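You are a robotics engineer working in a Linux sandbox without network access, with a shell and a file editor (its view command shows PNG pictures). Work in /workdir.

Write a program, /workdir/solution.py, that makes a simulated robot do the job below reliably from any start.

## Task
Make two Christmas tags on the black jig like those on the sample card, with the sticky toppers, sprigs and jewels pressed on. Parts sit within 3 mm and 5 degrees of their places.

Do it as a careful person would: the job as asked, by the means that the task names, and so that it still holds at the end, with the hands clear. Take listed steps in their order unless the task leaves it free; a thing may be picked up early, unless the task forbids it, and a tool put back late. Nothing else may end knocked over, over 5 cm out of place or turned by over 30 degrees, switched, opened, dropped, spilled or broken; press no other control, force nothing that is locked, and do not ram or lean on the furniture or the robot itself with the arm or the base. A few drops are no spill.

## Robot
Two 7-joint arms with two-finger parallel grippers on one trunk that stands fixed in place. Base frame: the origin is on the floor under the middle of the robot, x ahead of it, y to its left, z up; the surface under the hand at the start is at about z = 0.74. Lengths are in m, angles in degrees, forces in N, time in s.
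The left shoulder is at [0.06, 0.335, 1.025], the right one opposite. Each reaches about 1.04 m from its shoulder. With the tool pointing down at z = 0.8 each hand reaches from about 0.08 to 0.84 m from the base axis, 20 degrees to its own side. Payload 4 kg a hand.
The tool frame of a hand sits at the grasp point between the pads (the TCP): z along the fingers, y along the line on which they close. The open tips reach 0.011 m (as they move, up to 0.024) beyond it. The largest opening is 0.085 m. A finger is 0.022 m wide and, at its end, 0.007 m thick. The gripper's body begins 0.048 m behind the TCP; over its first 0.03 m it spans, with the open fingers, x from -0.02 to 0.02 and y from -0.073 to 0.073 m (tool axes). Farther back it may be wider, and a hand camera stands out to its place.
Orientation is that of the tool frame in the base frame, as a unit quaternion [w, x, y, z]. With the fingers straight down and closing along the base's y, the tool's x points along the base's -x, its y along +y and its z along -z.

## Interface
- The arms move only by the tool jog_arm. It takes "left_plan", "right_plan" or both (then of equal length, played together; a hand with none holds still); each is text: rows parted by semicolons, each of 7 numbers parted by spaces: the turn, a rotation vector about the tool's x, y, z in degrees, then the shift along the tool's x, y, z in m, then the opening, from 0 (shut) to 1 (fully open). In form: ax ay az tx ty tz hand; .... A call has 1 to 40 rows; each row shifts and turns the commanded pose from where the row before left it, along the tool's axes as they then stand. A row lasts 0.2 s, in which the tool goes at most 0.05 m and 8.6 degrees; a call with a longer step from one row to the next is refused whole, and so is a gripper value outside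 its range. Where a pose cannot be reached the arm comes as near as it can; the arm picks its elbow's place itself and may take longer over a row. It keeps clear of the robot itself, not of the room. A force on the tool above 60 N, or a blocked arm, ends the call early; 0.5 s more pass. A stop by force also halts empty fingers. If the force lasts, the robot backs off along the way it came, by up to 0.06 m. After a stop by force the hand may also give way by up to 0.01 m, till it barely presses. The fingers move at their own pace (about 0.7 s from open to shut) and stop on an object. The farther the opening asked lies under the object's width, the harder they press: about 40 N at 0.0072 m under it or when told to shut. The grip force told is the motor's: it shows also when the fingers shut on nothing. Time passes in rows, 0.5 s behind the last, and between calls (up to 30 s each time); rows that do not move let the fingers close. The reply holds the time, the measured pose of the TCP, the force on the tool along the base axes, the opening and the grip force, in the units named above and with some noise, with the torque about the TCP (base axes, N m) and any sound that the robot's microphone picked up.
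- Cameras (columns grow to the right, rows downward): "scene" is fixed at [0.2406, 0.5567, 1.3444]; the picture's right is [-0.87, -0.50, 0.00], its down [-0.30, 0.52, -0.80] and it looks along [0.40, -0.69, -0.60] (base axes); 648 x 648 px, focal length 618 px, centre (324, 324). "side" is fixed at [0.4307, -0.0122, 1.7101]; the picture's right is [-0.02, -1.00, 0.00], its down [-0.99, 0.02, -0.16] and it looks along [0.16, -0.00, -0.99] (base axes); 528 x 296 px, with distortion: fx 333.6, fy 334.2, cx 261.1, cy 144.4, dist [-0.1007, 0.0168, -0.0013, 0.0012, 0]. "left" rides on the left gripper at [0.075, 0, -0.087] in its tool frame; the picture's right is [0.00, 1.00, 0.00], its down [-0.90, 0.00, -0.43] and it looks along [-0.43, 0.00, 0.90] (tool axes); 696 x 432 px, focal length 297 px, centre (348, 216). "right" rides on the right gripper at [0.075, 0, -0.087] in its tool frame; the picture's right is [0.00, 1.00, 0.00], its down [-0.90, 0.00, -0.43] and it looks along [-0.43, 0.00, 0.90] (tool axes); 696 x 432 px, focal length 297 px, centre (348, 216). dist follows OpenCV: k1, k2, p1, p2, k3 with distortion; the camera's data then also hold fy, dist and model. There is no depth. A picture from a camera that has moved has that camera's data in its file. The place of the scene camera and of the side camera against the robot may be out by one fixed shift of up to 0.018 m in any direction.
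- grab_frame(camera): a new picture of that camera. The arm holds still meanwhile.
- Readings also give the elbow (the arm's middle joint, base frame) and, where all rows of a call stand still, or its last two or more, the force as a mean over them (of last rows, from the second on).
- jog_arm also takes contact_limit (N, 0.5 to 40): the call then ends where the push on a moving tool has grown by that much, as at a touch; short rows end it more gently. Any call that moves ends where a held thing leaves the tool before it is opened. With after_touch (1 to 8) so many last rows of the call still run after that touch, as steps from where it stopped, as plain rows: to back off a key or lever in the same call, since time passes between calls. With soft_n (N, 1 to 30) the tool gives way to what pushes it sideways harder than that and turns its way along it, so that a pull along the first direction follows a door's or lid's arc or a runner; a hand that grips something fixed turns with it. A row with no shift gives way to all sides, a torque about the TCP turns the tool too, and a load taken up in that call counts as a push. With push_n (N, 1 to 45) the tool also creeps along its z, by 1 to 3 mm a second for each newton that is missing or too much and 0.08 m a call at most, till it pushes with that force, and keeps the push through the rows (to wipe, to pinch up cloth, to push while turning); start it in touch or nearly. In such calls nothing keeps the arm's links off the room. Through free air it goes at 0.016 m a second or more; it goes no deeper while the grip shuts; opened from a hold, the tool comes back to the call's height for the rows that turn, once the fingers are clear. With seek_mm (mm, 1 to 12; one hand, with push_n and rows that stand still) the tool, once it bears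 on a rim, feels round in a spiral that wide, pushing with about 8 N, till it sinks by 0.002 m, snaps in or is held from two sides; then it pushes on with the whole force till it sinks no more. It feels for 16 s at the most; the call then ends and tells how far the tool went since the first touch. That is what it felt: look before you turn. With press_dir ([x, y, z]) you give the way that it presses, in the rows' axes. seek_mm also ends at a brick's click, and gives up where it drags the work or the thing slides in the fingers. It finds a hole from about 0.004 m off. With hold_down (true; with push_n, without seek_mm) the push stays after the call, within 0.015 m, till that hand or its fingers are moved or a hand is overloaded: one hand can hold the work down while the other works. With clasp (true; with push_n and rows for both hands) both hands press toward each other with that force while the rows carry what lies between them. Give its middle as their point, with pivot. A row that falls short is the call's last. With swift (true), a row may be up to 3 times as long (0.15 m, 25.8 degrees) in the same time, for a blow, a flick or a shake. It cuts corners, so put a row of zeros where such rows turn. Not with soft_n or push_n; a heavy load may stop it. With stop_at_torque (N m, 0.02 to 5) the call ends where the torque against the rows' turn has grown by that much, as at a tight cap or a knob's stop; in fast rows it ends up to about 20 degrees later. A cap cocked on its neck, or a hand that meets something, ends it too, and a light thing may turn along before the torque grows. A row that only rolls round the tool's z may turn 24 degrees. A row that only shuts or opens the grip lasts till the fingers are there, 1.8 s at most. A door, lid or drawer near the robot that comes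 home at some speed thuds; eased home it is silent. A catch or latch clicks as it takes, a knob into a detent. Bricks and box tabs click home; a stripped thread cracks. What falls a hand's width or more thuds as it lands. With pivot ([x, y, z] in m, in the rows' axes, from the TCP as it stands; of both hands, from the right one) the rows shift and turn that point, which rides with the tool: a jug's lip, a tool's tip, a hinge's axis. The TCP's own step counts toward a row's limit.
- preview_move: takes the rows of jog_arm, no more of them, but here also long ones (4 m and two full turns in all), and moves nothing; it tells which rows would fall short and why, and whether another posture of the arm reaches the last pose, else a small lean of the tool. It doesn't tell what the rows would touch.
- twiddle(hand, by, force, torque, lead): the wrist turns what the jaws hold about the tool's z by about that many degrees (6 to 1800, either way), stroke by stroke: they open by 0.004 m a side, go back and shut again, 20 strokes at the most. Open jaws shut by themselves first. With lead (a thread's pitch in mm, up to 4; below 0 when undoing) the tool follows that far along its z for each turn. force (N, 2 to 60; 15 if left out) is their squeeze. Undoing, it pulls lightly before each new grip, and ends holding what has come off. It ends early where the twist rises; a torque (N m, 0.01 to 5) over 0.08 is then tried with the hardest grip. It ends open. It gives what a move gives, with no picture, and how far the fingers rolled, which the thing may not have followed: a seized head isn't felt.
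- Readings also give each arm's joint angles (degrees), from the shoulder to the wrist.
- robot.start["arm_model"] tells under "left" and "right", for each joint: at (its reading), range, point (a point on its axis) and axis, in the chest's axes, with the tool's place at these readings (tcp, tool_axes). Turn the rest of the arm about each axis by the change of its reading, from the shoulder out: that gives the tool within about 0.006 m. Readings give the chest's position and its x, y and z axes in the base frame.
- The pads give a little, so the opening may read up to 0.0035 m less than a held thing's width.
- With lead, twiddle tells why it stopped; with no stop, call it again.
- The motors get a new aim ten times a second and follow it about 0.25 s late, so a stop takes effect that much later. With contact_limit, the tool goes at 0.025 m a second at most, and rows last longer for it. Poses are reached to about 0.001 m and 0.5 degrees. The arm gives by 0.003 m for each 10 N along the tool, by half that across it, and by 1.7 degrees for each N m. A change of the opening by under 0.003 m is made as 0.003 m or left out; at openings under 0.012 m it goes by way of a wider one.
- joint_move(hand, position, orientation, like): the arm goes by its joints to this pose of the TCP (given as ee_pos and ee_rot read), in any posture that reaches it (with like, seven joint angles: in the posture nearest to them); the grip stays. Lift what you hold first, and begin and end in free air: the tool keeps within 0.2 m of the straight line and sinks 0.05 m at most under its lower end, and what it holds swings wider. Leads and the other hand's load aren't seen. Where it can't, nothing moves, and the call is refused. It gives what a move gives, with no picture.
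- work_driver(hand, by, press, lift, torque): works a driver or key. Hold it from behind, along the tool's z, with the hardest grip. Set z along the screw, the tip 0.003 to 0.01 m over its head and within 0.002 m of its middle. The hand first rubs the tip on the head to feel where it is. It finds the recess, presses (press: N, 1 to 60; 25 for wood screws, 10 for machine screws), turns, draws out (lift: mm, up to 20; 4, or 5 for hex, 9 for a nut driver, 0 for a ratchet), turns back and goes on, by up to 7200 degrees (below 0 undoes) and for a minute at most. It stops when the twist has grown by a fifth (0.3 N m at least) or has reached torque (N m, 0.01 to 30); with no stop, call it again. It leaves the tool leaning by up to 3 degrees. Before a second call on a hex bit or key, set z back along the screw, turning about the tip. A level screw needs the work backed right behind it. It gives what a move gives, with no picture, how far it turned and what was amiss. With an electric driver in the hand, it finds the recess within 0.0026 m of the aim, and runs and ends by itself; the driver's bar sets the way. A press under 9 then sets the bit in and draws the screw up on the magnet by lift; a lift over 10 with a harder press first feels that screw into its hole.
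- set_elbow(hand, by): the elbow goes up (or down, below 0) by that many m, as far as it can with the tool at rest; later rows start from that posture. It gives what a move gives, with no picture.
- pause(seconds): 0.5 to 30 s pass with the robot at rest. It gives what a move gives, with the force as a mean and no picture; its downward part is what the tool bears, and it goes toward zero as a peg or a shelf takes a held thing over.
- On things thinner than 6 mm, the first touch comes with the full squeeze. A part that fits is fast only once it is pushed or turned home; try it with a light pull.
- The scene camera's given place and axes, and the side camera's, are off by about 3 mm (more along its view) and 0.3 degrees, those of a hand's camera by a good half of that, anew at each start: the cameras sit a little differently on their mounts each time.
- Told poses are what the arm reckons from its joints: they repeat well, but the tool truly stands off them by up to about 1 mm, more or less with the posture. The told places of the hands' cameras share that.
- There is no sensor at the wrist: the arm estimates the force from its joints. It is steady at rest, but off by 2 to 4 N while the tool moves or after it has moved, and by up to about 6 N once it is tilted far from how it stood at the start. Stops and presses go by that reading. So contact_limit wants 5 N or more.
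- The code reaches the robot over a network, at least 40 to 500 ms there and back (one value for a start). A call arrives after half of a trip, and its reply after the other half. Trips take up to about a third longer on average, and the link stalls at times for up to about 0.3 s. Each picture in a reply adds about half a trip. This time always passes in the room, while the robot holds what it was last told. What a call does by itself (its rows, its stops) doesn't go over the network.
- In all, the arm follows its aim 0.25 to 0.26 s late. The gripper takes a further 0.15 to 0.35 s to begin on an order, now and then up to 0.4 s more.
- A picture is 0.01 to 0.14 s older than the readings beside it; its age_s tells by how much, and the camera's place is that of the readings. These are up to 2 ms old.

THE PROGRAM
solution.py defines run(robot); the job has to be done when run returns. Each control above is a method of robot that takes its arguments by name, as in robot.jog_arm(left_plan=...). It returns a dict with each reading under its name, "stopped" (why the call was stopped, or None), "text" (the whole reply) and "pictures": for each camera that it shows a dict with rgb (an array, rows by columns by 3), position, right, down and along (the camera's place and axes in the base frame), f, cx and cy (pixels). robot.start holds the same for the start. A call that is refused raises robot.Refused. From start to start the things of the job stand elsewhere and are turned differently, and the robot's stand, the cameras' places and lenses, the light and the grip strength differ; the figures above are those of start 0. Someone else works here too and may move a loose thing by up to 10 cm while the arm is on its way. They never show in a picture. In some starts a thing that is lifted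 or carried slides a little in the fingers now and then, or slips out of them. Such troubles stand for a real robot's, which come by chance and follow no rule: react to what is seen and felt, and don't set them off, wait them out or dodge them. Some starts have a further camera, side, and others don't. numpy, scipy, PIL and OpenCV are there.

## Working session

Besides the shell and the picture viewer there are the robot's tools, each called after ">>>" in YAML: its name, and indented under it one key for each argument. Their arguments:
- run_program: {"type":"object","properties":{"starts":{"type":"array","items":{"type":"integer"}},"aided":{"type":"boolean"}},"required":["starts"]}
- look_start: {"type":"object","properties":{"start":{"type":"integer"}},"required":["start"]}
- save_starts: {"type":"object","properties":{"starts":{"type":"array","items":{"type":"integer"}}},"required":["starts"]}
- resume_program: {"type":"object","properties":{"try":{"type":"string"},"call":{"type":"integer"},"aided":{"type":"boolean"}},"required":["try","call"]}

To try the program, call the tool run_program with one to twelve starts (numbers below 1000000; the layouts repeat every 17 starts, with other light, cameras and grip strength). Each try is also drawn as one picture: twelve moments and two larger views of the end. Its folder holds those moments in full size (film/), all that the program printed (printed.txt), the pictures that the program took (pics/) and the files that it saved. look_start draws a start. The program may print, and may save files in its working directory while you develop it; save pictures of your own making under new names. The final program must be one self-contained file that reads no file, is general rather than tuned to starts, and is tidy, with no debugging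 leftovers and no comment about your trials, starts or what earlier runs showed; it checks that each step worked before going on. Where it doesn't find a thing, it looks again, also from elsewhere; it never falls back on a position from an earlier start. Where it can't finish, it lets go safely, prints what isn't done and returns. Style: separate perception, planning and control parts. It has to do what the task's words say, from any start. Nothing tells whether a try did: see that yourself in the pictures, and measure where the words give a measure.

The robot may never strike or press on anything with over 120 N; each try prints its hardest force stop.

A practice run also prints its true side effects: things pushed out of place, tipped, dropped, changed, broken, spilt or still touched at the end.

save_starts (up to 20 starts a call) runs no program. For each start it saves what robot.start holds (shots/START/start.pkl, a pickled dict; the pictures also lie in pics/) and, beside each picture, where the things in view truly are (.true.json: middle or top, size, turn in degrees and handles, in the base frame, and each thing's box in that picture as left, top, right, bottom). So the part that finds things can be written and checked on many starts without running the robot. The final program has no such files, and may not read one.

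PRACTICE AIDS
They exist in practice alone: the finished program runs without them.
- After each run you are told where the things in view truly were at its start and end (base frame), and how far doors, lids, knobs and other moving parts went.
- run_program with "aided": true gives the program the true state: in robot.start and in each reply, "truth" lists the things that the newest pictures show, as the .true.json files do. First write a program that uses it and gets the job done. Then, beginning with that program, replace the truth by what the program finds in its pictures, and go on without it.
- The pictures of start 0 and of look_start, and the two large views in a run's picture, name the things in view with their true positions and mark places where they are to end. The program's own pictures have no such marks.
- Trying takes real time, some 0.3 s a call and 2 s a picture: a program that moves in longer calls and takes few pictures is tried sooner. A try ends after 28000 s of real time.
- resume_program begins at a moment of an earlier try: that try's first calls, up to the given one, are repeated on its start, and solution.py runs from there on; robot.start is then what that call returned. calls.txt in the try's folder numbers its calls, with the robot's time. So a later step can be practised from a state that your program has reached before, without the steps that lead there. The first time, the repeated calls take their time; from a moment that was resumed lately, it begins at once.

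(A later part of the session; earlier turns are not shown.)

View /workdir/shots/0/pics/000_scene.png

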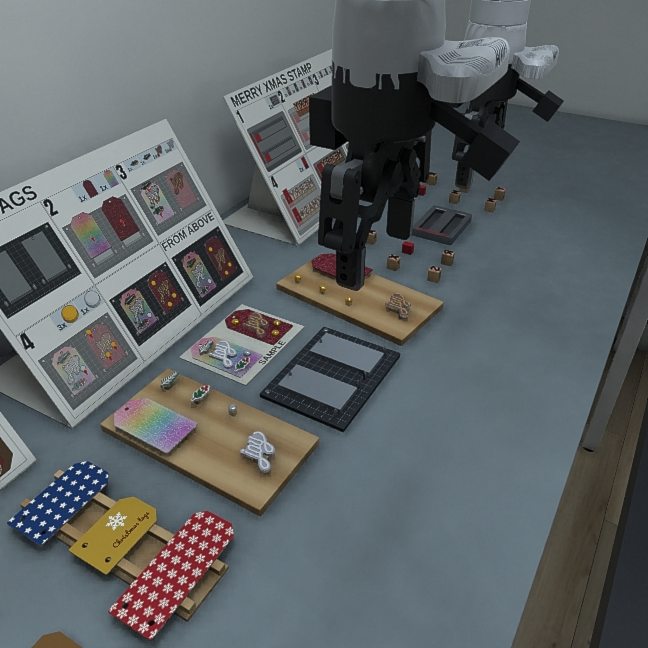

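```bash
cd /workdir; mkdir -p tmp; python3 -c "
import pickle,json,glob,cv2,numpy as np
ims=[]
for s in range(17):
    d=pickle.load(open(f'shots/{s}/start.pkl','rb'))
    print('==',s,list(d['pictures']),d['left_ee_pos'],d['right_ee_pos'],d['chest position'],[(c,p['rgb'].shape,p['f'],'dist' in p) for c,p in d['pictures'].items()], d['pictures']['scene']['position'])
    seen={}
    for f in glob.glob(f'shots/{s}/pics/*.true.json'):
        for t in json.load(open(f))['things']:
            seen[(t['name'],tuple(t['centre']))]=t
    for k in sorted(seen):
        t=seen[k]
        if 'block' in k[0] or 'wedge' in k[0]: continue
        print('   ',t['name'],t['centre'],t['size'],t['yaw'], {a:b for a,b in t.items() if a not in ('name','centre','size','yaw','box','tilt','foot_top_z')} or '')
    ims.append(cv2.resize(d['pictures']['side']['rgb'],(528,296)) if 'side' in d['pictures'] else np.zeros((296,528,3),np.uint8))
ims.append(ims[0]*0)
m=np.vstack([np.hstack(ims[i:i+3]) for i in range(0,18,3)])
cv2.imwrite('tmp/m.png',m[...,::-1])
"
```

```text
== 0 ['scene', 'right', 'left', 'side'] [0.4325, 0.1577, 1.0877] [0.4778, -0.2591, 0.9948] [0.0001, -0.0, 1.025] [('scene', (648, 648, 3), 617.8, False), ('right', (432, 696, 3), 296.7, False), ('left', (432, 696, 3), 296.7, False), ('side', (296, 528, 3), 333.6, True)] [0.2406 0.5567 1.3444]
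    berry sprig [0.7, 0.119, 0.765] [0.035, 0.015, 0.005] -91.0 
    burgundy trimmings board [0.636, -0.22, 0.751] [0.13, 0.26, 0.022] -98.0 
    fir sprig [0.755, 0.119, 0.765] [0.034, 0.016, 0.005] -91.0 
    gold jewel [0.631, -0.179, 0.765] [0.012, 0.012, 0.006] -98.0 
    gold jewel [0.686, -0.187, 0.765] [0.012, 0.012, 0.006] -98.0 
    gold jewel [0.74, -0.194, 0.765] [0.012, 0.012, 0.006] -98.0 
    gold joy topper [0.552, -0.208, 0.765] [0.049, 0.051, 0.005] -98.0 
    silver jewel [0.645, 0.12, 0.765] [0.012, 0.012, 0.006] -91.0 
    thick burgundy tag [0.695, -0.262, 0.763] [0.058, 0.106, 0.002] -98.0 
    thick rainbow tag [0.722, 0.191, 0.763] [0.058, 0.106, 0.002] -91.0 
    white joy topper [0.571, 0.161, 0.765] [0.049, 0.052, 0.005] -91.0 
== 1 ['scene', 'right', 'left', 'side'] [0.4189, 0.1902, 1.084] [0.4468, -0.1077, 1.0813] [-0.0001, 0.0001, 1.0246] [('scene', (648, 648, 3), 770.2, False), ('right', (432, 696, 3), 296.7, False), ('left', (432, 696, 3), 296.7, False), ('side', (296, 528, 3), 344.7, True)] [0.4024 0.5346 1.4876]
    berry sprig [0.669, 0.17, 0.765] [0.035, 0.015, 0.005] -90.0 
    burgundy trimmings board [0.649, -0.174, 0.751] [0.13, 0.26, 0.022] -81.0 
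    fir sprig [0.724, 0.171, 0.765] [0.034, 0.016, 0.005] -90.0 
    gold jewel [0.633, -0.136, 0.765] [0.012, 0.012, 0.006] -81.0 
    gold jewel [0.687, -0.127, 0.765] [0.012, 0.012, 0.006] -81.0 
    gold jewel [0.741, -0.118, 0.765] [0.012, 0.012, 0.006] -81.0 
    gold joy topper [0.565, -0.188, 0.765] [0.049, 0.051, 0.005] -81.0 
    rainbow trimmings board [0.624, 0.209, 0.751] [0.13, 0.26, 0.022] -90.0 
    red album page [0.609, 0.38, 0.757] [0.141, 0.056, 0.002] -90.0 
    silver jewel [0.614, 0.169, 0.765] [0.012, 0.012, 0.006] -90.0 
    thick burgundy tag [0.719, -0.196, 0.763] [0.058, 0.106, 0.002] -81.0 
    thick rainbow tag [0.689, 0.242, 0.763] [0.058, 0.106, 0.002] -90.0 
    white joy topper [0.539, 0.209, 0.765] [0.049, 0.052, 0.005] -90.0 
== 2 ['scene', 'right', 'left', 'side'] [0.4323, 0.1564, 1.0548] [0.5037, -0.2034, 1.0365] [-0.0001, -0.0, 1.0248] [('scene', (648, 648, 3), 693.5, False), ('right', (432, 696, 3), 296.7, False), ('left', (432, 696, 3), 296.7, False), ('side', (296, 528, 3), 325.0, True)] [ 0.4694 -0.6796  1.4183]
    berry sprig [0.633, 0.062, 0.765] [0.035, 0.015, 0.005] -98.0 
    burgundy trimmings board [0.652, -0.262, 0.751] [0.13, 0.26, 0.022] -89.0 
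    fir sprig [0.688, 0.055, 0.765] [0.034, 0.016, 0.005] -98.0 
    gold jewel [0.641, -0.222, 0.765] [0.012, 0.012, 0.006] -89.0 
    gold jewel [0.696, -0.222, 0.765] [0.012, 0.012, 0.006] -89.0 
    gold jewel [0.751, -0.221, 0.765] [0.012, 0.012, 0.006] -89.0 
    gold joy topper [0.567, -0.263, 0.765] [0.049, 0.051, 0.005] -89.0 
    rainbow trimmings board [0.595, 0.108, 0.751] [0.13, 0.26, 0.022] -98.0 
    red album page [0.559, 0.28, 0.757] [0.141, 0.056, 0.002] -90.0 
    silver jewel [0.579, 0.07, 0.765] [0.012, 0.012, 0.006] -98.0 
    thick burgundy tag [0.717, -0.294, 0.763] [0.058, 0.106, 0.002] -89.0 
    thick rainbow tag [0.664, 0.131, 0.763] [0.058, 0.106, 0.002] -98.0 
    white joy topper [0.511, 0.12, 0.765] [0.049, 0.052, 0.005] -98.0 
== 3 ['scene', 'right', 'left', 'side'] [0.4946, 0.2253, 1.0566] [0.5178, -0.1654, 0.9854] [0.0, -0.0001, 1.0249] [('scene', (648, 648, 3), 703.7, False), ('right', (432, 696, 3), 296.7, False), ('left', (432, 696, 3), 296.7, False), ('side', (296, 528, 3), 372.2, True)] [0.4519 0.6673 1.3865]
    berry sprig [0.711, 0.18, 0.765] [0.035, 0.015, 0.005] -86.0 
    burgundy trimmings board [0.726, -0.164, 0.751] [0.13, 0.26, 0.022] -85.0 
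    fir sprig [0.766, 0.184, 0.765] [0.034, 0.016, 0.005] -86.0 
    gold jewel [0.712, -0.126, 0.765] [0.012, 0.012, 0.006] -85.0 
    gold jewel [0.767, -0.121, 0.765] [0.012, 0.012, 0.006] -85.0 
    gold jewel [0.822, -0.116, 0.765] [0.012, 0.012, 0.006] -85.0 
    gold joy topper [0.641, -0.172, 0.765] [0.049, 0.051, 0.005] -85.0 
    rainbow trimmings board [0.664, 0.217, 0.751] [0.13, 0.26, 0.022] -86.0 
    silver jewel [0.656, 0.176, 0.765] [0.012, 0.012, 0.006] -86.0 
    thick burgundy tag [0.793, -0.191, 0.763] [0.058, 0.106, 0.002] -85.0 
    thick rainbow tag [0.726, 0.254, 0.763] [0.058, 0.106, 0.002] -86.0 
    white joy topper [0.579, 0.211, 0.765] [0.049, 0.052, 0.005] -86.0 
== 4 ['scene', 'right', 'left', 'side'] [0.5345, 0.0989, 1.0228] [0.4432, -0.3145, 1.059] [-0.0, -0.0002, 1.0249] [('scene', (648, 648, 3), 890.2, False), ('right', (432, 696, 3), 296.7, False), ('left', (432, 696, 3), 296.7, False), ('side', (296, 528, 3), 322.8, True)] [ 0.1457 -1.0663  1.5285]
    berry sprig [0.652, 0.01, 0.765] [0.035, 0.015, 0.005] -93.0 
    burgundy trimmings board [0.558, -0.313, 0.751] [0.13, 0.26, 0.022] -101.0 
    fir sprig [0.706, 0.008, 0.765] [0.034, 0.016, 0.005] -93.0 
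    gold album cover [0.645, 0.23, 0.757] [0.086, 0.056, 0.002] -90.0 
    gold jewel [0.556, -0.271, 0.765] [0.012, 0.012, 0.006] -101.0 
    gold jewel [0.61, -0.282, 0.765] [0.012, 0.012, 0.006] -101.0 
    gold jewel [0.664, -0.293, 0.765] [0.012, 0.012, 0.006] -101.0 
    gold joy topper [0.475, -0.296, 0.765] [0.049, 0.051, 0.005] -101.0 
    page rest [0.645, 0.23, 0.748] [0.068, 0.25, 0.016] -90.0 
    rainbow trimmings board [0.608, 0.051, 0.751] [0.13, 0.26, 0.022] -93.0 
    red album page [0.559, 0.23, 0.757] [0.141, 0.056, 0.002] -90.0 
    silver jewel [0.597, 0.012, 0.765] [0.012, 0.012, 0.006] -93.0 
    thick burgundy tag [0.615, -0.358, 0.763] [0.058, 0.106, 0.002] -101.0 
    thick rainbow tag [0.675, 0.081, 0.763] [0.058, 0.106, 0.002] -93.0 
    white joy topper [0.523, 0.055, 0.765] [0.049, 0.052, 0.005] -93.0 
== 5 ['scene', 'right', 'left', 'side'] [0.4753, 0.2639, 1.0288] [0.4992, -0.2148, 0.9871] [-0.0001, -0.0001, 1.0247] [('scene', (648, 648, 3), 688.8, False), ('right', (432, 696, 3), 296.7, False), ('left', (432, 696, 3), 296.7, False), ('side', (296, 528, 3), 277.7, True)] [0.3262 0.6977 1.3038]
    berry sprig [0.577, 0.166, 0.765] [0.035, 0.015, 0.005] -84.0 
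    burgundy trimmings board [0.545, -0.175, 0.751] [0.13, 0.26, 0.022] -85.0 
    fir sprig [0.632, 0.173, 0.765] [0.034, 0.016, 0.005] -84.0 
    gold jewel [0.532, -0.136, 0.765] [0.012, 0.012, 0.006] -85.0 
    gold jewel [0.586, -0.131, 0.765] [0.012, 0.012, 0.006] -85.0 
    gold jewel [0.641, -0.126, 0.765] [0.012, 0.012, 0.006] -85.0 
    gold joy topper [0.461, -0.182, 0.765] [0.049, 0.051, 0.005] -85.0 
    silver jewel [0.523, 0.16, 0.765] [0.012, 0.012, 0.006] -84.0 
    thick burgundy tag [0.613, -0.202, 0.763] [0.058, 0.106, 0.002] -85.0 
    thick rainbow tag [0.59, 0.241, 0.763] [0.058, 0.106, 0.002] -84.0 
    white joy topper [0.444, 0.192, 0.765] [0.049, 0.052, 0.005] -84.0 
== 6 ['scene', 'right', 'left', 'side'] [0.5035, 0.205, 1.021] [0.5093, -0.187, 1.0482] [0.0002, -0.0001, 1.0247] [('scene', (648, 648, 3), 635.5, False), ('right', (432, 696, 3), 296.7, False), ('left', (432, 696, 3), 296.7, False), ('side', (296, 528, 3), 367.3, True)] [ 0.8975 -0.518   1.4846]
    berry sprig [0.718, 0.131, 0.765] [0.035, 0.015, 0.005] -93.0 
    burgundy trimmings board [0.673, -0.229, 0.751] [0.13, 0.26, 0.022] -88.0 
    fir sprig [0.773, 0.129, 0.765] [0.034, 0.016, 0.005] -93.0 
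    gold album cover [0.645, 0.33, 0.757] [0.086, 0.056, 0.002] -90.0 
    gold jewel [0.661, -0.19, 0.765] [0.012, 0.012, 0.006] -88.0 
    gold jewel [0.716, -0.187, 0.765] [0.012, 0.012, 0.006] -88.0 
    gold jewel [0.771, -0.185, 0.765] [0.012, 0.012, 0.006] -88.0 
    gold joy topper [0.588, -0.233, 0.765] [0.049, 0.051, 0.005] -88.0 
    page rest [0.645, 0.33, 0.748] [0.068, 0.25, 0.016] -90.0 
    rainbow trimmings board [0.675, 0.172, 0.751] [0.13, 0.26, 0.022] -93.0 
    red album page [0.559, 0.33, 0.757] [0.141, 0.056, 0.002] -90.0 
    silver jewel [0.663, 0.133, 0.765] [0.012, 0.012, 0.006] -93.0 
    thick burgundy tag [0.739, -0.259, 0.763] [0.058, 0.106, 0.002] -88.0 
    thick rainbow tag [0.741, 0.202, 0.763] [0.058, 0.106, 0.002] -93.0 
    white joy topper [0.59, 0.176, 0.765] [0.049, 0.052, 0.005] -93.0 
== 7 ['scene', 'right', 'left', 'side'] [0.4813, 0.2527, 0.9926] [0.4931, -0.2285, 1.0145] [-0.0001, -0.0, 1.0247] [('scene', (648, 648, 3), 890.2, False), ('right', (432, 696, 3), 296.7, False), ('left', (432, 696, 3), 296.7, False), ('side', (296, 528, 3), 311.3, True)] [ 0.7823 -0.8202  1.7171]
    berry sprig [0.706, 0.132, 0.765] [0.035, 0.015, 0.005] -89.0 
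    burgundy trimmings board [0.583, -0.211, 0.751] [0.13, 0.26, 0.022] -90.0 
    fir sprig [0.76, 0.134, 0.765] [0.034, 0.016, 0.005] -89.0 
    gold album cover [0.645, 0.33, 0.757] [0.086, 0.056, 0.002] -90.0 
    gold jewel [0.572, -0.171, 0.765] [0.012, 0.012, 0.006] -90.0 
    gold jewel [0.627, -0.171, 0.765] [0.012, 0.012, 0.006] -90.0 
    gold jewel [0.682, -0.17, 0.765] [0.012, 0.012, 0.006] -90.0 
    gold joy topper [0.498, -0.211, 0.765] [0.049, 0.051, 0.005] -90.0 
    page rest [0.645, 0.33, 0.748] [0.068, 0.25, 0.016] -90.0 
    red album page [0.559, 0.33, 0.757] [0.141, 0.056, 0.002] -90.0 
    silver jewel [0.651, 0.131, 0.765] [0.012, 0.012, 0.006] -89.0 
    thick burgundy tag [0.648, -0.244, 0.763] [0.058, 0.106, 0.002] -90.0 
    thick rainbow tag [0.725, 0.205, 0.763] [0.058, 0.106, 0.002] -89.0 
    white joy topper [0.575, 0.17, 0.765] [0.049, 0.052, 0.005] -89.0 
== 8 ['scene', 'right', 'left', 'side'] [0.5134, 0.1784, 0.9955] [0.4798, -0.2552, 1.0698] [0.0002, -0.0001, 1.0248] [('scene', (648, 648, 3), 890.2, False), ('right', (432, 696, 3), 296.7, False), ('left', (432, 696, 3), 296.7, False), ('side', (296, 528, 3), 367.7, True)] [ 0.2526 -0.9474  1.6307]
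    berry sprig [0.69, 0.059, 0.765] [0.035, 0.015, 0.005] -93.0 
    burgundy trimmings board [0.592, -0.262, 0.751] [0.13, 0.26, 0.022] -95.0 
    fir sprig [0.745, 0.058, 0.765] [0.034, 0.016, 0.005] -93.0 
    gold album cover [0.695, 0.28, 0.757] [0.086, 0.056, 0.002] -90.0 
    gold jewel [0.586, -0.221, 0.765] [0.012, 0.012, 0.006] -95.0 
    gold jewel [0.64, -0.227, 0.765] [0.012, 0.012, 0.006] -95.0 
    gold jewel [0.695, -0.232, 0.765] [0.012, 0.012, 0.006] -95.0 
    gold joy topper [0.507, -0.254, 0.765] [0.049, 0.051, 0.005] -95.0 
    page rest [0.695, 0.28, 0.748] [0.068, 0.25, 0.016] -90.0 
    rainbow trimmings board [0.647, 0.101, 0.751] [0.13, 0.26, 0.022] -93.0 
    red album page [0.609, 0.28, 0.757] [0.141, 0.056, 0.002] -90.0 
    silver jewel [0.635, 0.062, 0.765] [0.012, 0.012, 0.006] -93.0 
    thick burgundy tag [0.653, -0.301, 0.763] [0.058, 0.106, 0.002] -95.0 
    thick rainbow tag [0.713, 0.131, 0.763] [0.058, 0.106, 0.002] -93.0 
    white joy topper [0.562, 0.105, 0.765] [0.049, 0.052, 0.005] -93.0 
== 9 ['scene', 'right', 'left', 'side'] [0.499, 0.2147, 1.045] [0.4937, -0.2269, 0.9992] [0.0001, 0.0001, 1.0248] [('scene', (648, 648, 3), 890.2, False), ('right', (432, 696, 3), 296.7, False), ('left', (432, 696, 3), 296.7, False), ('side', (296, 528, 3), 246.0, True)] [0.2318 0.8413 1.6259]
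    berry sprig [0.582, 0.122, 0.765] [0.035, 0.015, 0.005] -86.0 
    burgundy trimmings board [0.569, -0.223, 0.751] [0.13, 0.26, 0.022] -82.0 
    fir sprig [0.636, 0.127, 0.765] [0.034, 0.016, 0.005] -86.0 
    gold jewel [0.554, -0.185, 0.765] [0.012, 0.012, 0.006] -82.0 
    gold jewel [0.609, -0.177, 0.765] [0.012, 0.012, 0.006] -82.0 
    gold jewel [0.663, -0.17, 0.765] [0.012, 0.012, 0.006] -82.0 
    gold joy topper [0.485, -0.234, 0.765] [0.049, 0.051, 0.005] -82.0 
    rainbow trimmings board [0.534, 0.158, 0.751] [0.13, 0.26, 0.022] -86.0 
    red album page [0.559, 0.33, 0.757] [0.141, 0.056, 0.002] -90.0 
    silver jewel [0.527, 0.118, 0.765] [0.012, 0.012, 0.006] -86.0 
    thick burgundy tag [0.638, -0.247, 0.763] [0.058, 0.106, 0.002] -82.0 
    thick rainbow tag [0.596, 0.196, 0.763] [0.058, 0.106, 0.002] -86.0 
    white joy topper [0.449, 0.152, 0.765] [0.049, 0.052, 0.005] -86.0 
== 10 ['scene', 'right', 'left', 'side'] [0.4898, 0.2342, 1.0166] [0.434, -0.1522, 1.0837] [-0.0001, 0.0001, 1.0249] [('scene', (648, 648, 3), 723.4, False), ('right', (432, 696, 3), 296.7, False), ('left', (432, 696, 3), 296.7, False), ('side', (296, 528, 3), 355.5, True)] [ 0.3287 -0.5008  1.4412]
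    berry sprig [0.719, 0.217, 0.765] [0.035, 0.015, 0.005] -90.0 
    fir sprig [0.774, 0.218, 0.765] [0.034, 0.016, 0.005] -90.0 
    gold album cover [0.645, 0.43, 0.757] [0.086, 0.056, 0.002] -90.0 
    gold jewel [0.65, -0.089, 0.765] [0.012, 0.012, 0.006] -99.0 
    gold jewel [0.705, -0.097, 0.765] [0.012, 0.012, 0.006] -99.0 
    gold jewel [0.759, -0.105, 0.765] [0.012, 0.012, 0.006] -99.0 
    gold joy topper [0.57, -0.117, 0.765] [0.049, 0.051, 0.005] -99.0 
    page rest [0.645, 0.43, 0.748] [0.068, 0.25, 0.016] -90.0 
    rainbow trimmings board [0.674, 0.257, 0.751] [0.13, 0.26, 0.022] -90.0 
    red album page [0.559, 0.43, 0.757] [0.141, 0.056, 0.002] -90.0 
    silver jewel [0.664, 0.217, 0.765] [0.012, 0.012, 0.006] -90.0 
    thick burgundy tag [0.713, -0.172, 0.763] [0.058, 0.106, 0.002] -99.0 
    thick rainbow tag [0.74, 0.29, 0.763] [0.058, 0.106, 0.002] -90.0 
    white joy topper [0.589, 0.258, 0.765] [0.049, 0.052, 0.005] -90.0 
== 11 ['scene', 'right', 'left', 'side'] [0.479, 0.2563, 1.0797] [0.4845, -0.2451, 1.0737] [-0.0002, -0.0, 1.0248] [('scene', (648, 648, 3), 890.2, False), ('right', (432, 696, 3), 296.7, False), ('left', (432, 696, 3), 296.7, False), ('side', (296, 528, 3), 297.0, True)] [ 0.13   -0.9565  1.5044]
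    berry sprig [0.552, 0.123, 0.765] [0.035, 0.015, 0.005] -81.0 
    burgundy trimmings board [0.593, -0.234, 0.751] [0.13, 0.26, 0.022] -88.0 
    fir sprig [0.607, 0.133, 0.765] [0.034, 0.016, 0.005] -81.0 
    gold album cover [0.595, 0.33, 0.757] [0.086, 0.056, 0.002] -90.0 
    gold jewel [0.581, -0.194, 0.765] [0.012, 0.012, 0.006] -88.0 
    gold jewel [0.636, -0.192, 0.765] [0.012, 0.012, 0.006] -88.0 
    gold jewel [0.691, -0.19, 0.765] [0.012, 0.012, 0.006] -88.0 
    gold joy topper [0.508, -0.237, 0.765] [0.049, 0.051, 0.005] -88.0 
    rainbow trimmings board [0.502, 0.155, 0.751] [0.13, 0.26, 0.022] -81.0 
    red album page [0.509, 0.33, 0.757] [0.141, 0.056, 0.002] -90.0 
    silver jewel [0.498, 0.114, 0.765] [0.012, 0.012, 0.006] -81.0 
    thick burgundy tag [0.659, -0.264, 0.763] [0.058, 0.106, 0.002] -88.0 
    thick rainbow tag [0.561, 0.198, 0.763] [0.058, 0.106, 0.002] -81.0 
    white joy topper [0.418, 0.142, 0.765] [0.049, 0.052, 0.005] -81.0 
== 12 ['scene', 'right', 'left', 'side'] [0.5124, 0.1799, 1.0472] [0.5076, -0.1946, 1.0109] [-0.0001, -0.0001, 1.0247] [('scene', (648, 648, 3), 816.9, False), ('right', (432, 696, 3), 296.7, False), ('left', (432, 696, 3), 296.7, False), ('side', (296, 528, 3), 324.6, True)] [0.2361 0.5896 1.3101]
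    berry sprig [0.602, 0.108, 0.765] [0.035, 0.015, 0.005] -89.0 
    burgundy trimmings board [0.58, -0.227, 0.751] [0.13, 0.26, 0.022] -95.0 
    fir sprig [0.657, 0.11, 0.765] [0.034, 0.016, 0.005] -89.0 
    gold jewel [0.573, -0.186, 0.765] [0.012, 0.012, 0.006] -95.0 
    gold jewel [0.628, -0.191, 0.765] [0.012, 0.012, 0.006] -95.0 
    gold jewel [0.683, -0.195, 0.765] [0.012, 0.012, 0.006] -95.0 
    gold joy topper [0.495, -0.219, 0.765] [0.049, 0.051, 0.005] -95.0 
    rainbow trimmings board [0.556, 0.147, 0.751] [0.13, 0.26, 0.022] -89.0 
    red album page [0.509, 0.33, 0.757] [0.141, 0.056, 0.002] -90.0 
    silver jewel [0.547, 0.107, 0.765] [0.012, 0.012, 0.006] -89.0 
    thick burgundy tag [0.641, -0.265, 0.763] [0.058, 0.106, 0.002] -95.0 
    thick rainbow tag [0.621, 0.181, 0.763] [0.058, 0.106, 0.002] -89.0 
    white joy topper [0.471, 0.146, 0.765] [0.049, 0.052, 0.005] -89.0 
== 13 ['scene', 'right', 'left', 'side'] [0.5002, 0.2129, 1.0328] [0.4897, -0.2356, 1.0233] [-0.0001, -0.0001, 1.0247] [('scene', (648, 648, 3), 688.3, False), ('right', (432, 696, 3), 296.7, False), ('left', (432, 696, 3), 296.7, False), ('side', (296, 528, 3), 329.5, True)] [0.593  0.6215 1.3446]
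    berry sprig [0.726, 0.072, 0.765] [0.035, 0.015, 0.005] -92.0 
    burgundy trimmings board [0.643, -0.277, 0.751] [0.13, 0.26, 0.022] -92.0 
    fir sprig [0.781, 0.071, 0.765] [0.034, 0.016, 0.005] -92.0 
    gold album cover [0.745, 0.28, 0.757] [0.086, 0.056, 0.002] -90.0 
    gold jewel [0.634, -0.237, 0.765] [0.012, 0.012, 0.006] -92.0 
    gold jewel [0.689, -0.239, 0.765] [0.012, 0.012, 0.006] -92.0 
    gold jewel [0.744, -0.241, 0.765] [0.012, 0.012, 0.006] -92.0 
    gold joy topper [0.558, -0.274, 0.765] [0.049, 0.051, 0.005] -92.0 
    rainbow trimmings board [0.682, 0.113, 0.751] [0.13, 0.26, 0.022] -92.0 
    red album page [0.659, 0.28, 0.757] [0.141, 0.056, 0.002] -90.0 
    silver jewel [0.671, 0.073, 0.765] [0.012, 0.012, 0.006] -92.0 
    thick burgundy tag [0.707, -0.312, 0.763] [0.058, 0.106, 0.002] -92.0 
    thick rainbow tag [0.748, 0.144, 0.763] [0.058, 0.106, 0.002] -92.0 
    white joy topper [0.597, 0.115, 0.765] [0.049, 0.052, 0.005] -92.0 
== 14 ['scene', 'right', 'left', 'side'] [0.5245, 0.1437, 1.0336] [0.4895, -0.2371, 1.0591] [-0.0002, -0.0, 1.0248] [('scene', (648, 648, 3), 674.3, False), ('right', (432, 696, 3), 296.7, False), ('left', (432, 696, 3), 296.7, False), ('side', (296, 528, 3), 375.1, True)] [0.0818 0.2941 1.4736]
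    berry sprig [0.571, 0.073, 0.765] [0.035, 0.015, 0.005] -86.0 
    burgundy trimmings board [0.542, -0.271, 0.751] [0.13, 0.26, 0.022] -102.0 
    fir sprig [0.625, 0.077, 0.765] [0.034, 0.016, 0.005] -86.0 
    gold album cover [0.595, 0.28, 0.757] [0.086, 0.056, 0.002] -90.0 
    gold jewel [0.54, -0.23, 0.765] [0.012, 0.012, 0.006] -102.0 
    gold jewel [0.594, -0.241, 0.765] [0.012, 0.012, 0.006] -102.0 
    gold jewel [0.648, -0.252, 0.765] [0.012, 0.012, 0.006] -102.0 
    gold joy topper [0.458, -0.254, 0.765] [0.049, 0.051, 0.005] -102.0 
    page rest [0.595, 0.28, 0.748] [0.068, 0.25, 0.016] -90.0 
    rainbow trimmings board [0.523, 0.11, 0.751] [0.13, 0.26, 0.022] -86.0 
    red album page [0.509, 0.28, 0.757] [0.141, 0.056, 0.002] -90.0 
    silver jewel [0.516, 0.069, 0.765] [0.012, 0.012, 0.006] -86.0 
    thick burgundy tag [0.599, -0.316, 0.763] [0.058, 0.106, 0.002] -102.0 
    thick rainbow tag [0.586, 0.147, 0.763] [0.058, 0.106, 0.002] -86.0 
    white joy topper [0.438, 0.104, 0.765] [0.049, 0.052, 0.005] -86.0 
== 15 ['scene', 'right', 'left', 'side'] [0.4935, 0.3704, 1.0068] [0.5232, -0.1465, 1.0136] [-0.0001, 0.0, 1.0248] [('scene', (648, 648, 3), 890.2, False), ('right', (432, 696, 3), 296.7, False), ('left', (432, 696, 3), 296.7, False), ('side', (296, 528, 3), 288.3, True)] [-0.2133  0.954   1.9715]
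    berry sprig [0.605, 0.217, 0.765] [0.035, 0.015, 0.005] -96.0 
    burgundy trimmings board [0.697, -0.129, 0.751] [0.13, 0.26, 0.022] -84.0 
    fir sprig [0.659, 0.212, 0.765] [0.034, 0.016, 0.005] -96.0 
    gold jewel [0.683, -0.09, 0.765] [0.012, 0.012, 0.006] -84.0 
    gold jewel [0.738, -0.085, 0.765] [0.012, 0.012, 0.006] -84.0 
    gold jewel [0.792, -0.079, 0.765] [0.012, 0.012, 0.006] -84.0 
    gold joy topper [0.612, -0.137, 0.765] [0.049, 0.051, 0.005] -84.0 
    rainbow trimmings board [0.564, 0.261, 0.751] [0.13, 0.26, 0.022] -96.0 
    red album page [0.609, 0.43, 0.757] [0.141, 0.056, 0.002] -90.0 
    silver jewel [0.55, 0.222, 0.765] [0.012, 0.012, 0.006] -96.0 
    thick burgundy tag [0.765, -0.155, 0.763] [0.058, 0.106, 0.002] -84.0 
    thick rainbow tag [0.632, 0.287, 0.763] [0.058, 0.106, 0.002] -96.0 
    white joy topper [0.48, 0.27, 0.765] [0.049, 0.052, 0.005] -96.0 
== 16 ['scene', 'right', 'left', 'side'] [0.5171, 0.1675, 1.0196] [0.4716, -0.2698, 1.0819] [-0.0001, -0.0002, 1.0246] [('scene', (648, 648, 3), 647.5, False), ('right', (432, 696, 3), 296.7, False), ('left', (432, 696, 3), 296.7, False), ('side', (296, 528, 3), 345.3, True)] [ 0.4903 -0.7401  1.3556]
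    berry sprig [0.695, 0.086, 0.765] [0.035, 0.015, 0.005] -89.0 
    burgundy trimmings board [0.654, -0.269, 0.751] [0.13, 0.26, 0.022] -87.0 
    fir sprig [0.75, 0.088, 0.765] [0.034, 0.016, 0.005] -89.0 
    gold album cover [0.695, 0.28, 0.757] [0.086, 0.056, 0.002] -90.0 
    gold jewel [0.642, -0.229, 0.765] [0.012, 0.012, 0.006] -87.0 
    gold jewel [0.697, -0.226, 0.765] [0.012, 0.012, 0.006] -87.0 
    gold jewel [0.751, -0.223, 0.765] [0.012, 0.012, 0.006] -87.0 
    gold joy topper [0.569, -0.274, 0.765] [0.049, 0.051, 0.005] -87.0 
    page rest [0.695, 0.28, 0.748] [0.068, 0.25, 0.016] -90.0 
    rainbow trimmings board [0.65, 0.125, 0.751] [0.13, 0.26, 0.022] -89.0 
    red album page [0.609, 0.28, 0.757] [0.141, 0.056, 0.002] -90.0 
    silver jewel [0.64, 0.085, 0.765] [0.012, 0.012, 0.006] -89.0 
    thick burgundy tag [0.721, -0.297, 0.763] [0.058, 0.106, 0.002] -87.0 
    thick rainbow tag [0.714, 0.159, 0.763] [0.058, 0.106, 0.002] -89.0 
    white joy topper [0.565, 0.124, 0.765] [0.049, 0.052, 0.005] -89.0 
```

View /workdir/tmp/m.png

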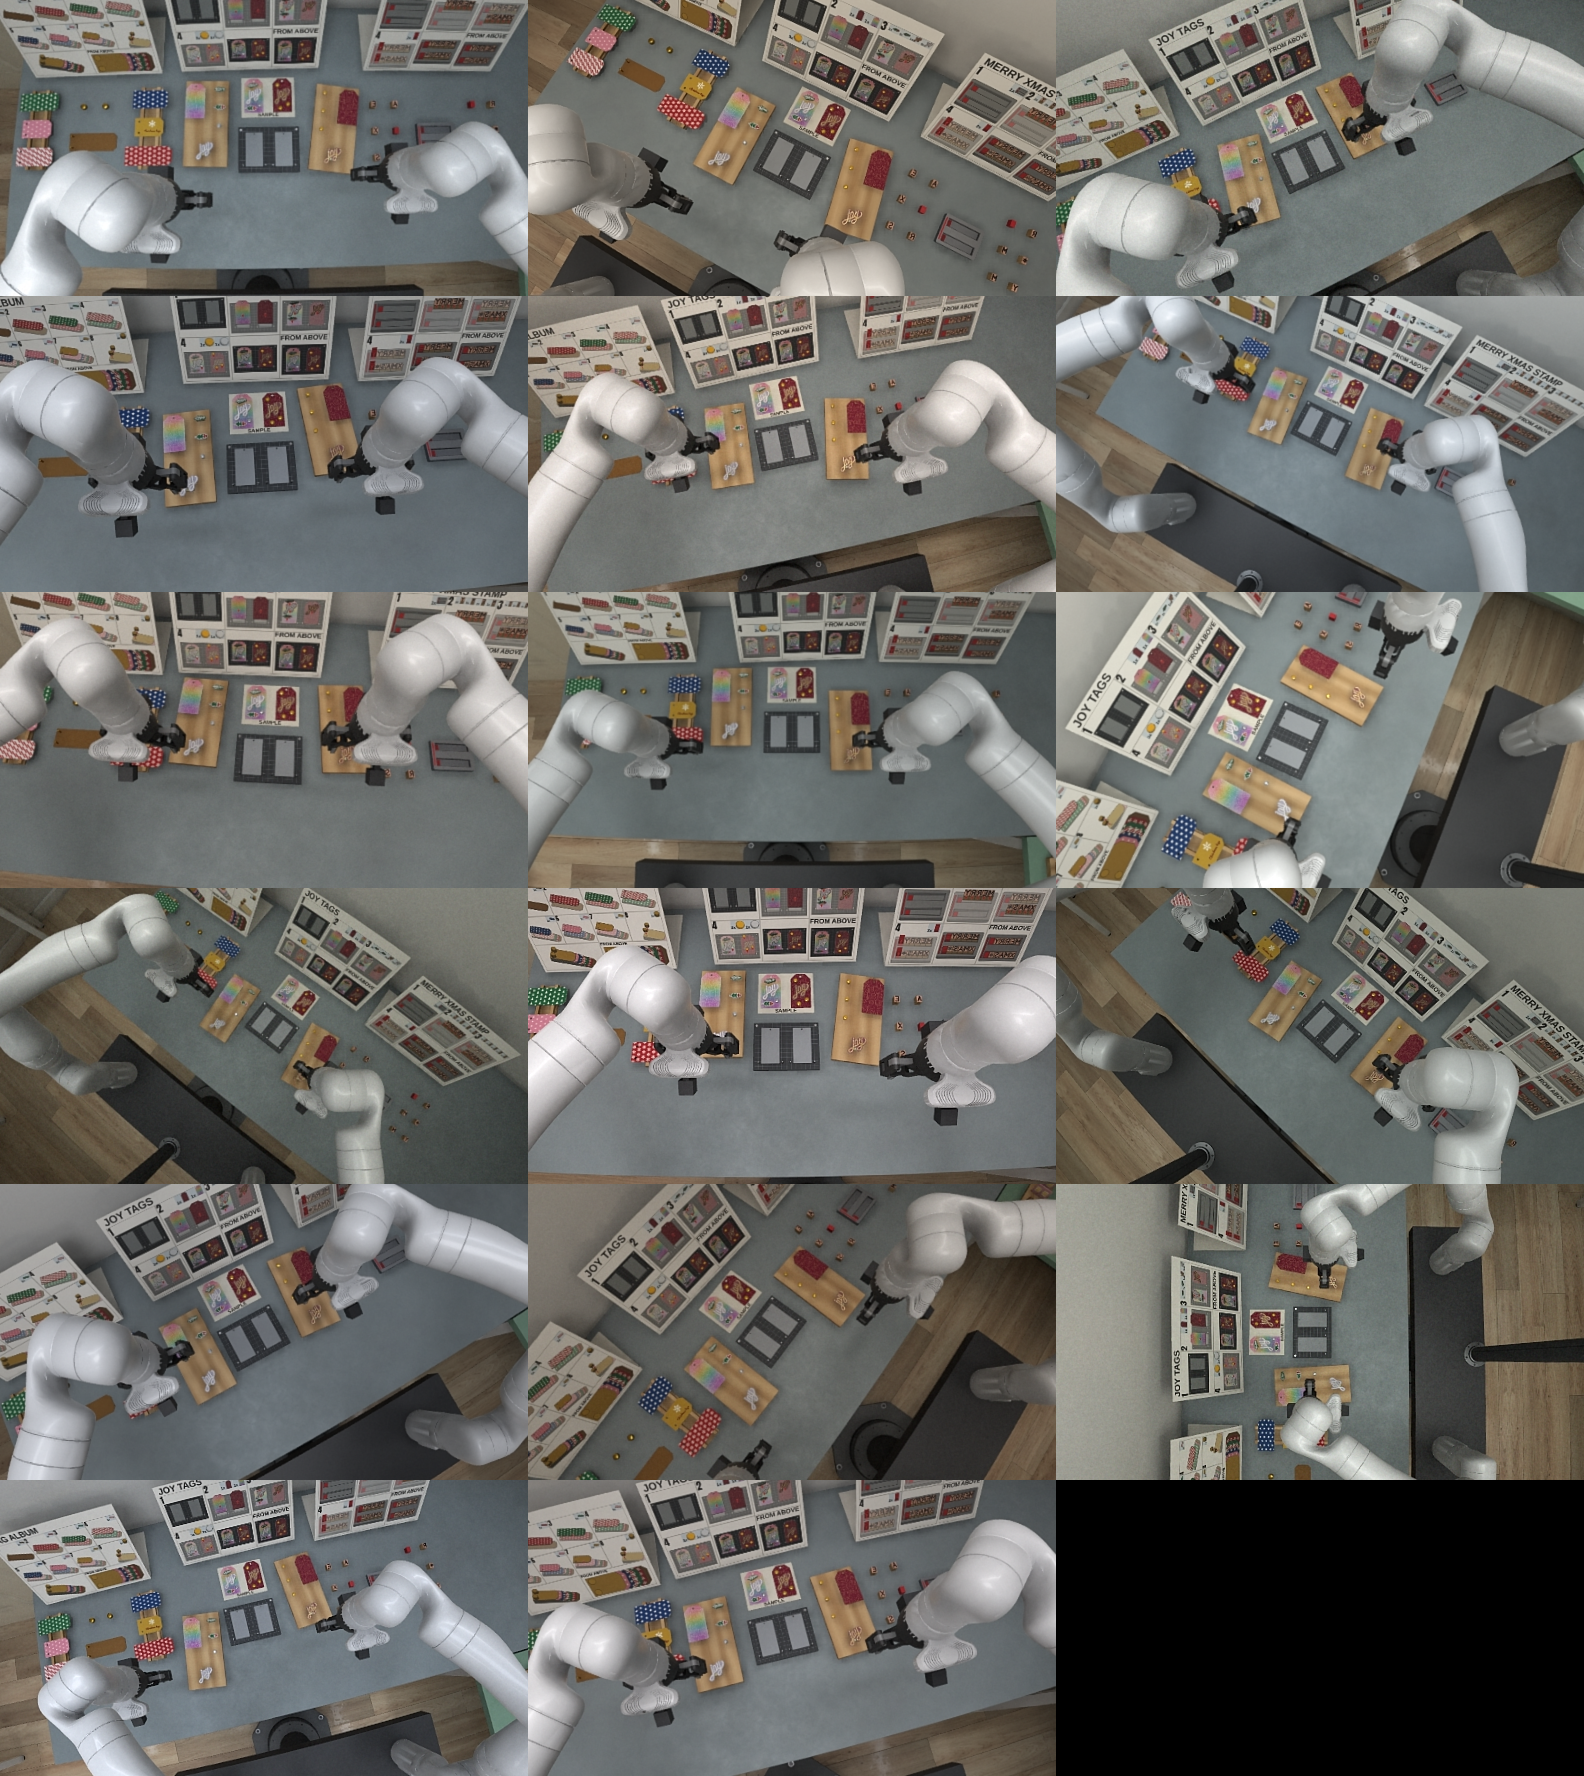

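```bash
cd /workdir; cat > explore_lib.py <<'EOF'
import numpy as np, cv2, pickle, json
from scipy.spatial.transform import Rotation as Rot
DOWN=np.diag([-1.,1,-1])
def q2R(q): return Rot.from_quat([q[1],q[2],q[3],q[0]]).as_matrix()
def ori(yaw=0,pitch=0,roll=0):
    return Rot.from_euler('z',yaw,degrees=True).as_matrix()@Rot.from_euler('y',pitch,degrees=True).as_matrix()@Rot.from_euler('x',roll,degrees=True).as_matrix()@DOWN
class B:
    def __init__(s,robot):
        s.r=robot; s.last=robot.start; s.open={'left':1.,'right':1.}; s.n=0; s.log=[]
    def pose(s,h): return np.array(s.last[h+'_ee_pos']),q2R(s.last[h+'_ee_rot'])
    def move(s,h,p,R=None,o=None,step=0.04,hold=0,**kw):
        p0,R0=s.pose(h); p=np.array(p,float)
        if R is None: R=R0
        if o is not None: s.open[h]=o
        rv=Rot.from_matrix(R0.T@R).as_rotvec()
        n=int(max(1,np.ceil(np.linalg.norm(p-p0)/step),np.ceil(np.degrees(np.linalg.norm(rv))/8)))
        rows=[]
        for i in range(n):
            Ri=R0@Rot.from_rotvec(rv*i/n).as_matrix()
            rows.append(list(np.degrees(rv/n))+list(Ri.T@(p-p0)/n)+[s.open[h]])
        rows+=[[0]*6+[s.open[h]]]*hold
        s.last=s.r.jog_arm(**{h+'_plan':';'.join(' '.join('%.6f'%v for v in r) for r in rows)},**kw)
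        p1,R1=s.pose(h)
        print(h,'to',p.round(4),'err mm',((p1-p)*1e3).round(1),'rot',np.degrees(Rot.from_matrix(R1@R.T).as_rotvec()).round(2),'F',s.last[h+'_wrist_force'],'w',s.last[h+'_grip_width'],s.last[h+'_grip_force'],s.last['stopped'],'t',s.last['clock'],list(s.last['pictures']))
        return s.last
    def snap(s,cam,name):
        r=s.r.grab_frame(camera=cam); s.last=r
        pickle.dump(r,open(name+'.pkl','wb'))
        cv2.imwrite(name+'.png',r['pictures'][cam]['rgb'][...,::-1])
        return r
EOF
cat explore_lib.py > solution.py; cat >> solution.py <<'EOF'
def run(robot):
    b=B(robot)
    print(json.dumps(robot.start.get('truth'))[:6000])
    b.move('left',[0.45,0.30,1.0],ori())
    print(b.last['text'])
    b.move('right',[0.55,-0.02,0.95],ori()); b.snap('right','a_over')
    b.move('right',[0.55,-0.02,0.95],ori()); 
    b.move('right',[0.60,-0.02,0.82],ori()); b.snap('right','b_jig')
    b.move('right',[0.56,-0.02,0.82],ori(0,25)); b.snap('right','c_jig')
    b.move('right',[0.70,-0.02,0.80],ori(0,25)); b.snap('right','d_sample')
    b.move('right',[0.70,-0.05,0.78],ori(0,25)); b.snap('right','e_sample')
    b.move('right',[0.70,0.01,0.78],ori(0,25)); b.snap('right','f_sample')
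    b.move('right',[0.74,-0.02,0.80],ori(0,0)); b.snap('right','g_sample')
    b.move('right',[0.74,-0.02,0.95],ori(0,-30)); b.snap('right','h_board')
    b.move('right',[0.80,-0.10,0.90],ori(0,-30)); b.snap('right','i_board')
    b.move('right',[0.80,0.06,0.90],ori(0,-30)); b.snap('right','j_board')
    b.move('right',[0.68,-0.23,0.84],ori(0,0)); b.snap('right','k_right')
    b.move('right',[0.55,-0.21,0.80],ori(0,0)); b.snap('right','l_right')
    b.move('right',[0.50,-0.21,0.80],ori(0,-30)); b.snap('right','m_right')
    b.move('left',[0.71,0.16,0.83],ori(0,0)); b.snap('left','n_left')
    b.move('left',[0.57,0.16,0.80],ori(0,0)); b.snap('left','o_left')
    b.move('left',[0.66,0.12,0.80],ori(0,-30)); b.snap('left','p_left')
    print(b.last['text'])
EOF
```

```text
(no output)
```

>>> run_program:
  starts: [0]
  aided: true

```text
start 0: the program crashed; ended at 5 s after 3 calls; force stops 0; side effects: none; picture: runs/002_start0/film.png
truly, at the start (base frame, m): thick rainbow tag middle [0.722, 0.191, 0.763], turned -91.0 degrees; white joy topper middle [0.571, 0.161, 0.765], turned -91.0 degrees; fir sprig middle [0.755, 0.119, 0.765], turned -91.0 degrees; berry sprig middle [0.7, 0.119, 0.765], turned -91.0 degrees; silver jewel middle [0.645, 0.12, 0.765], turned -91.0 degrees; thick burgundy tag middle [0.695, -0.262, 0.763], turned -98.0 degrees; gold joy topper middle [0.552, -0.208, 0.765], turned -98.0 degrees; gold jewel middle [0.74, -0.194, 0.765], turned -98.0 degrees; gold jewel middle [0.686, -0.187, 0.765], turned -98.0 degrees; gold jewel middle [0.631, -0.179, 0.765], turned -98.0 degrees; letter s block middle [0.545, -0.34, 0.752], turned -85.0 degrees; letter r block middle [0.545, -0.405, 0.752], turned -88.0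 degrees; letter x block middle [0.625, -0.34, 0.752], turned -93.0 degrees; burgundy trimmings board middle [0.636, -0.22, 0.751], turned -98.0 degrees; red wedge middle [0.625, -0.405, 0.75], turned -90.0 degrees; letter e block middle [0.705, -0.34, 0.752], turned -95.0 degrees
truly, at the end (base frame, m): thick rainbow tag middle [0.722, 0.191, 0.763], turned -91.0 degrees; white joy topper middle [0.571, 0.161, 0.765], turned -91.0 degrees; fir sprig middle [0.755, 0.119, 0.765], turned -91.0 degrees; berry sprig middle [0.7, 0.119, 0.765], turned -91.0 degrees; silver jewel middle [0.645, 0.12, 0.765], turned -91.0 degrees; thick burgundy tag middle [0.695, -0.262, 0.763], turned -98.0 degrees; gold joy topper middle [0.552, -0.208, 0.765], turned -98.0 degrees; gold jewel middle [0.74, -0.194, 0.765], turned -98.0 degrees; gold jewel middle [0.686, -0.187, 0.765], turned -98.0 degrees; gold jewel middle [0.631, -0.179, 0.765], turned -98.0 degrees; red album page middle [0.559, 0.33, 0.757], turned -90.0 degrees; sample card middle [0.735, -0.025, 0.745], turned -90.0 degrees; rainbow trimmings board middle [0.656, 0.159, 0.751], turned -91.0 degrees; burgundy trimmings board middle [0.636, -0.22, 0.751], turned -98.0 degrees; gold album cover middle [0.645, 0.33, 0.757], turned -90.0 degrees; page rest middle [0.645, 0.33, 0.748], turned -90.0 degrees
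[0.016, 0.02, 0.025], "yaw": -85.0, "tilt": 0, "foot_top_z": [0.74, 0.765]}, {"name": "letter r block", "centre": [0.545, -0.405, 0.752], "size": [0.016, 0.02, 0.025], "yaw": -88.0, "tilt": 0, "foot_top_z": [0.74, 0.765]}, {"name": "letter x block", "centre": [0.625, -0.34, 0.752], "size": [0.016, 0.02, 0.025], "yaw": -93.0, "tilt": 0, "foot_top_z": [0.74, 0.765]}, {"name": "burgundy trimmings board", "centre": [0.636, -0.22, 0.751], "size": [0.13, 0.26, 0.022], "yaw": -98.0, "tilt": 0, "foot_top_z": [0.74, 0.762]}, {"name": "red wedge", "centre": [0.625, -0.405, 0.75], "size": [0.014, 0.02, 0.02], "yaw": -90.0, "tilt": 0, "foot_top_z": [0.74, 0.76]}, {"name": "letter e block", "centre": [0.705, -0.34, 0.752], "size": [0.016, 0.02, 0.025], "yaw": -95.0, "tilt": 0, "foot_top_z": [0.74, 0.765]}]
left to [0.45 0.3  1.  ] err mm [-0.1  1.   0.4] rot [-0.11  0.    0.11] F [-3.2, -4.2, -0.6] w 0.0853 0.1 None t 1.8 []
clock: 1.8
left_ee_pos: [0.4499, 0.301, 1.0004]
left_ee_rot: [0.0, -0.001, 1.0, -0.001]
left_wrist_force: [-3.2, -4.2, -0.6]
left_moment: [0.74, -0.42, -0.07]
left_grip_width: 0.0853
left_grip_force: 0.1
left_joint angles: [-20.2, 16.8, -31.4, 98.3, 9.2, 67.6, 166.3]
left_elbow: [0.169, 0.3771, 1.429]
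right_ee_pos: [0.4778, -0.2591, 0.9948]
right_ee_rot: [0.0, 0.0, 1.0, 0.001]
right_wrist_force: [0.2, -0.9, 0.0]
right_moment: [0.14, 0.11, 0.02]
right_grip_width: 0.0853
right_grip_force: 0.1
right_joint angles: [-26.3, 27.4, -53.4, 92.6, 22.8, 71.7, 148.5]
right_elbow: [0.226, -0.4211, 1.401]
left joints allow a turn about the tool's z of: [10.0, -360.0]
chest position: [0.0001, -0.0, 1.025]
chest axes: [[1.0, 0.0001, 0.0], [-0.0001, 1.0, 0.0], [0.0, 0.0, 1.0]]
right to [ 0.55 -0.02  0.95] err mm [-0.6  0.1 -0.6] rot [-0.11  0.11  0.  ] F [1.0, -2.2, -0.1] w 0.0853 0.0 None t 4.2 []
Traceback (most recent call last):
  File "solution.py", line 37, in run
    b.move('right',[0.55,-0.02,0.95],ori());
    ~~~~~~^^^^^^^^^^^^^^^^^^^^^^^^^^^^^^^^^
  File "solution.py", line 12, in move
    p0,R0=s.pose(h); p=np.array(p,float)
          ~~~~~~^^^
  File "solution.py", line 10, in pose
    def pose(s,h): return np.array(s.last[h+'_ee_pos']),q2R(s.last[h+'_ee_rot'])
                                   ~~~~~~^^^^^^^^^^^^^
KeyError: 'right_ee_pos'
```

```bash
cd /workdir; sed -i "s/r=s.r.grab_frame(camera=cam); s.last=r/r=s.r.grab_frame(camera=cam); r['state']={k:v for k,v in s.last.items() if k!='pictures'}/" explore_lib.py solution.py; sed -i '/json.dumps(robot.start/d' solution.py; ls runs/002_start0 runs/002_start0/*; cat runs/002_start0/calls.txt
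```

```text
runs/002_start0/a_over.pkl
runs/002_start0/a_over.png
runs/002_start0/calls.txt
runs/002_start0/film.png
runs/002_start0/printed.txt
runs/002_start0/solution.py

runs/002_start0:
a_over.pkl
a_over.png
calls.txt
film
film.png
pics
printed.txt
solution.py

runs/002_start0/film:
00_0s.png
01_0s.png
02_0s.png
03_0s.png
04_0s.png
05_0s.png
06_5s.png
07_5s.png
08_5s.png
09_5s.png
10_5s.png
11_5s.png

runs/002_start0/pics:
000_left.json
000_left.png
000_right.json
000_right.png
000_scene.json
000_scene.png
000_side.json
000_side.png
003_right.json
003_right.png
1 1.8 s jog_arm
2 4.2 s jog_arm
3 4.5 s grab_frame
```

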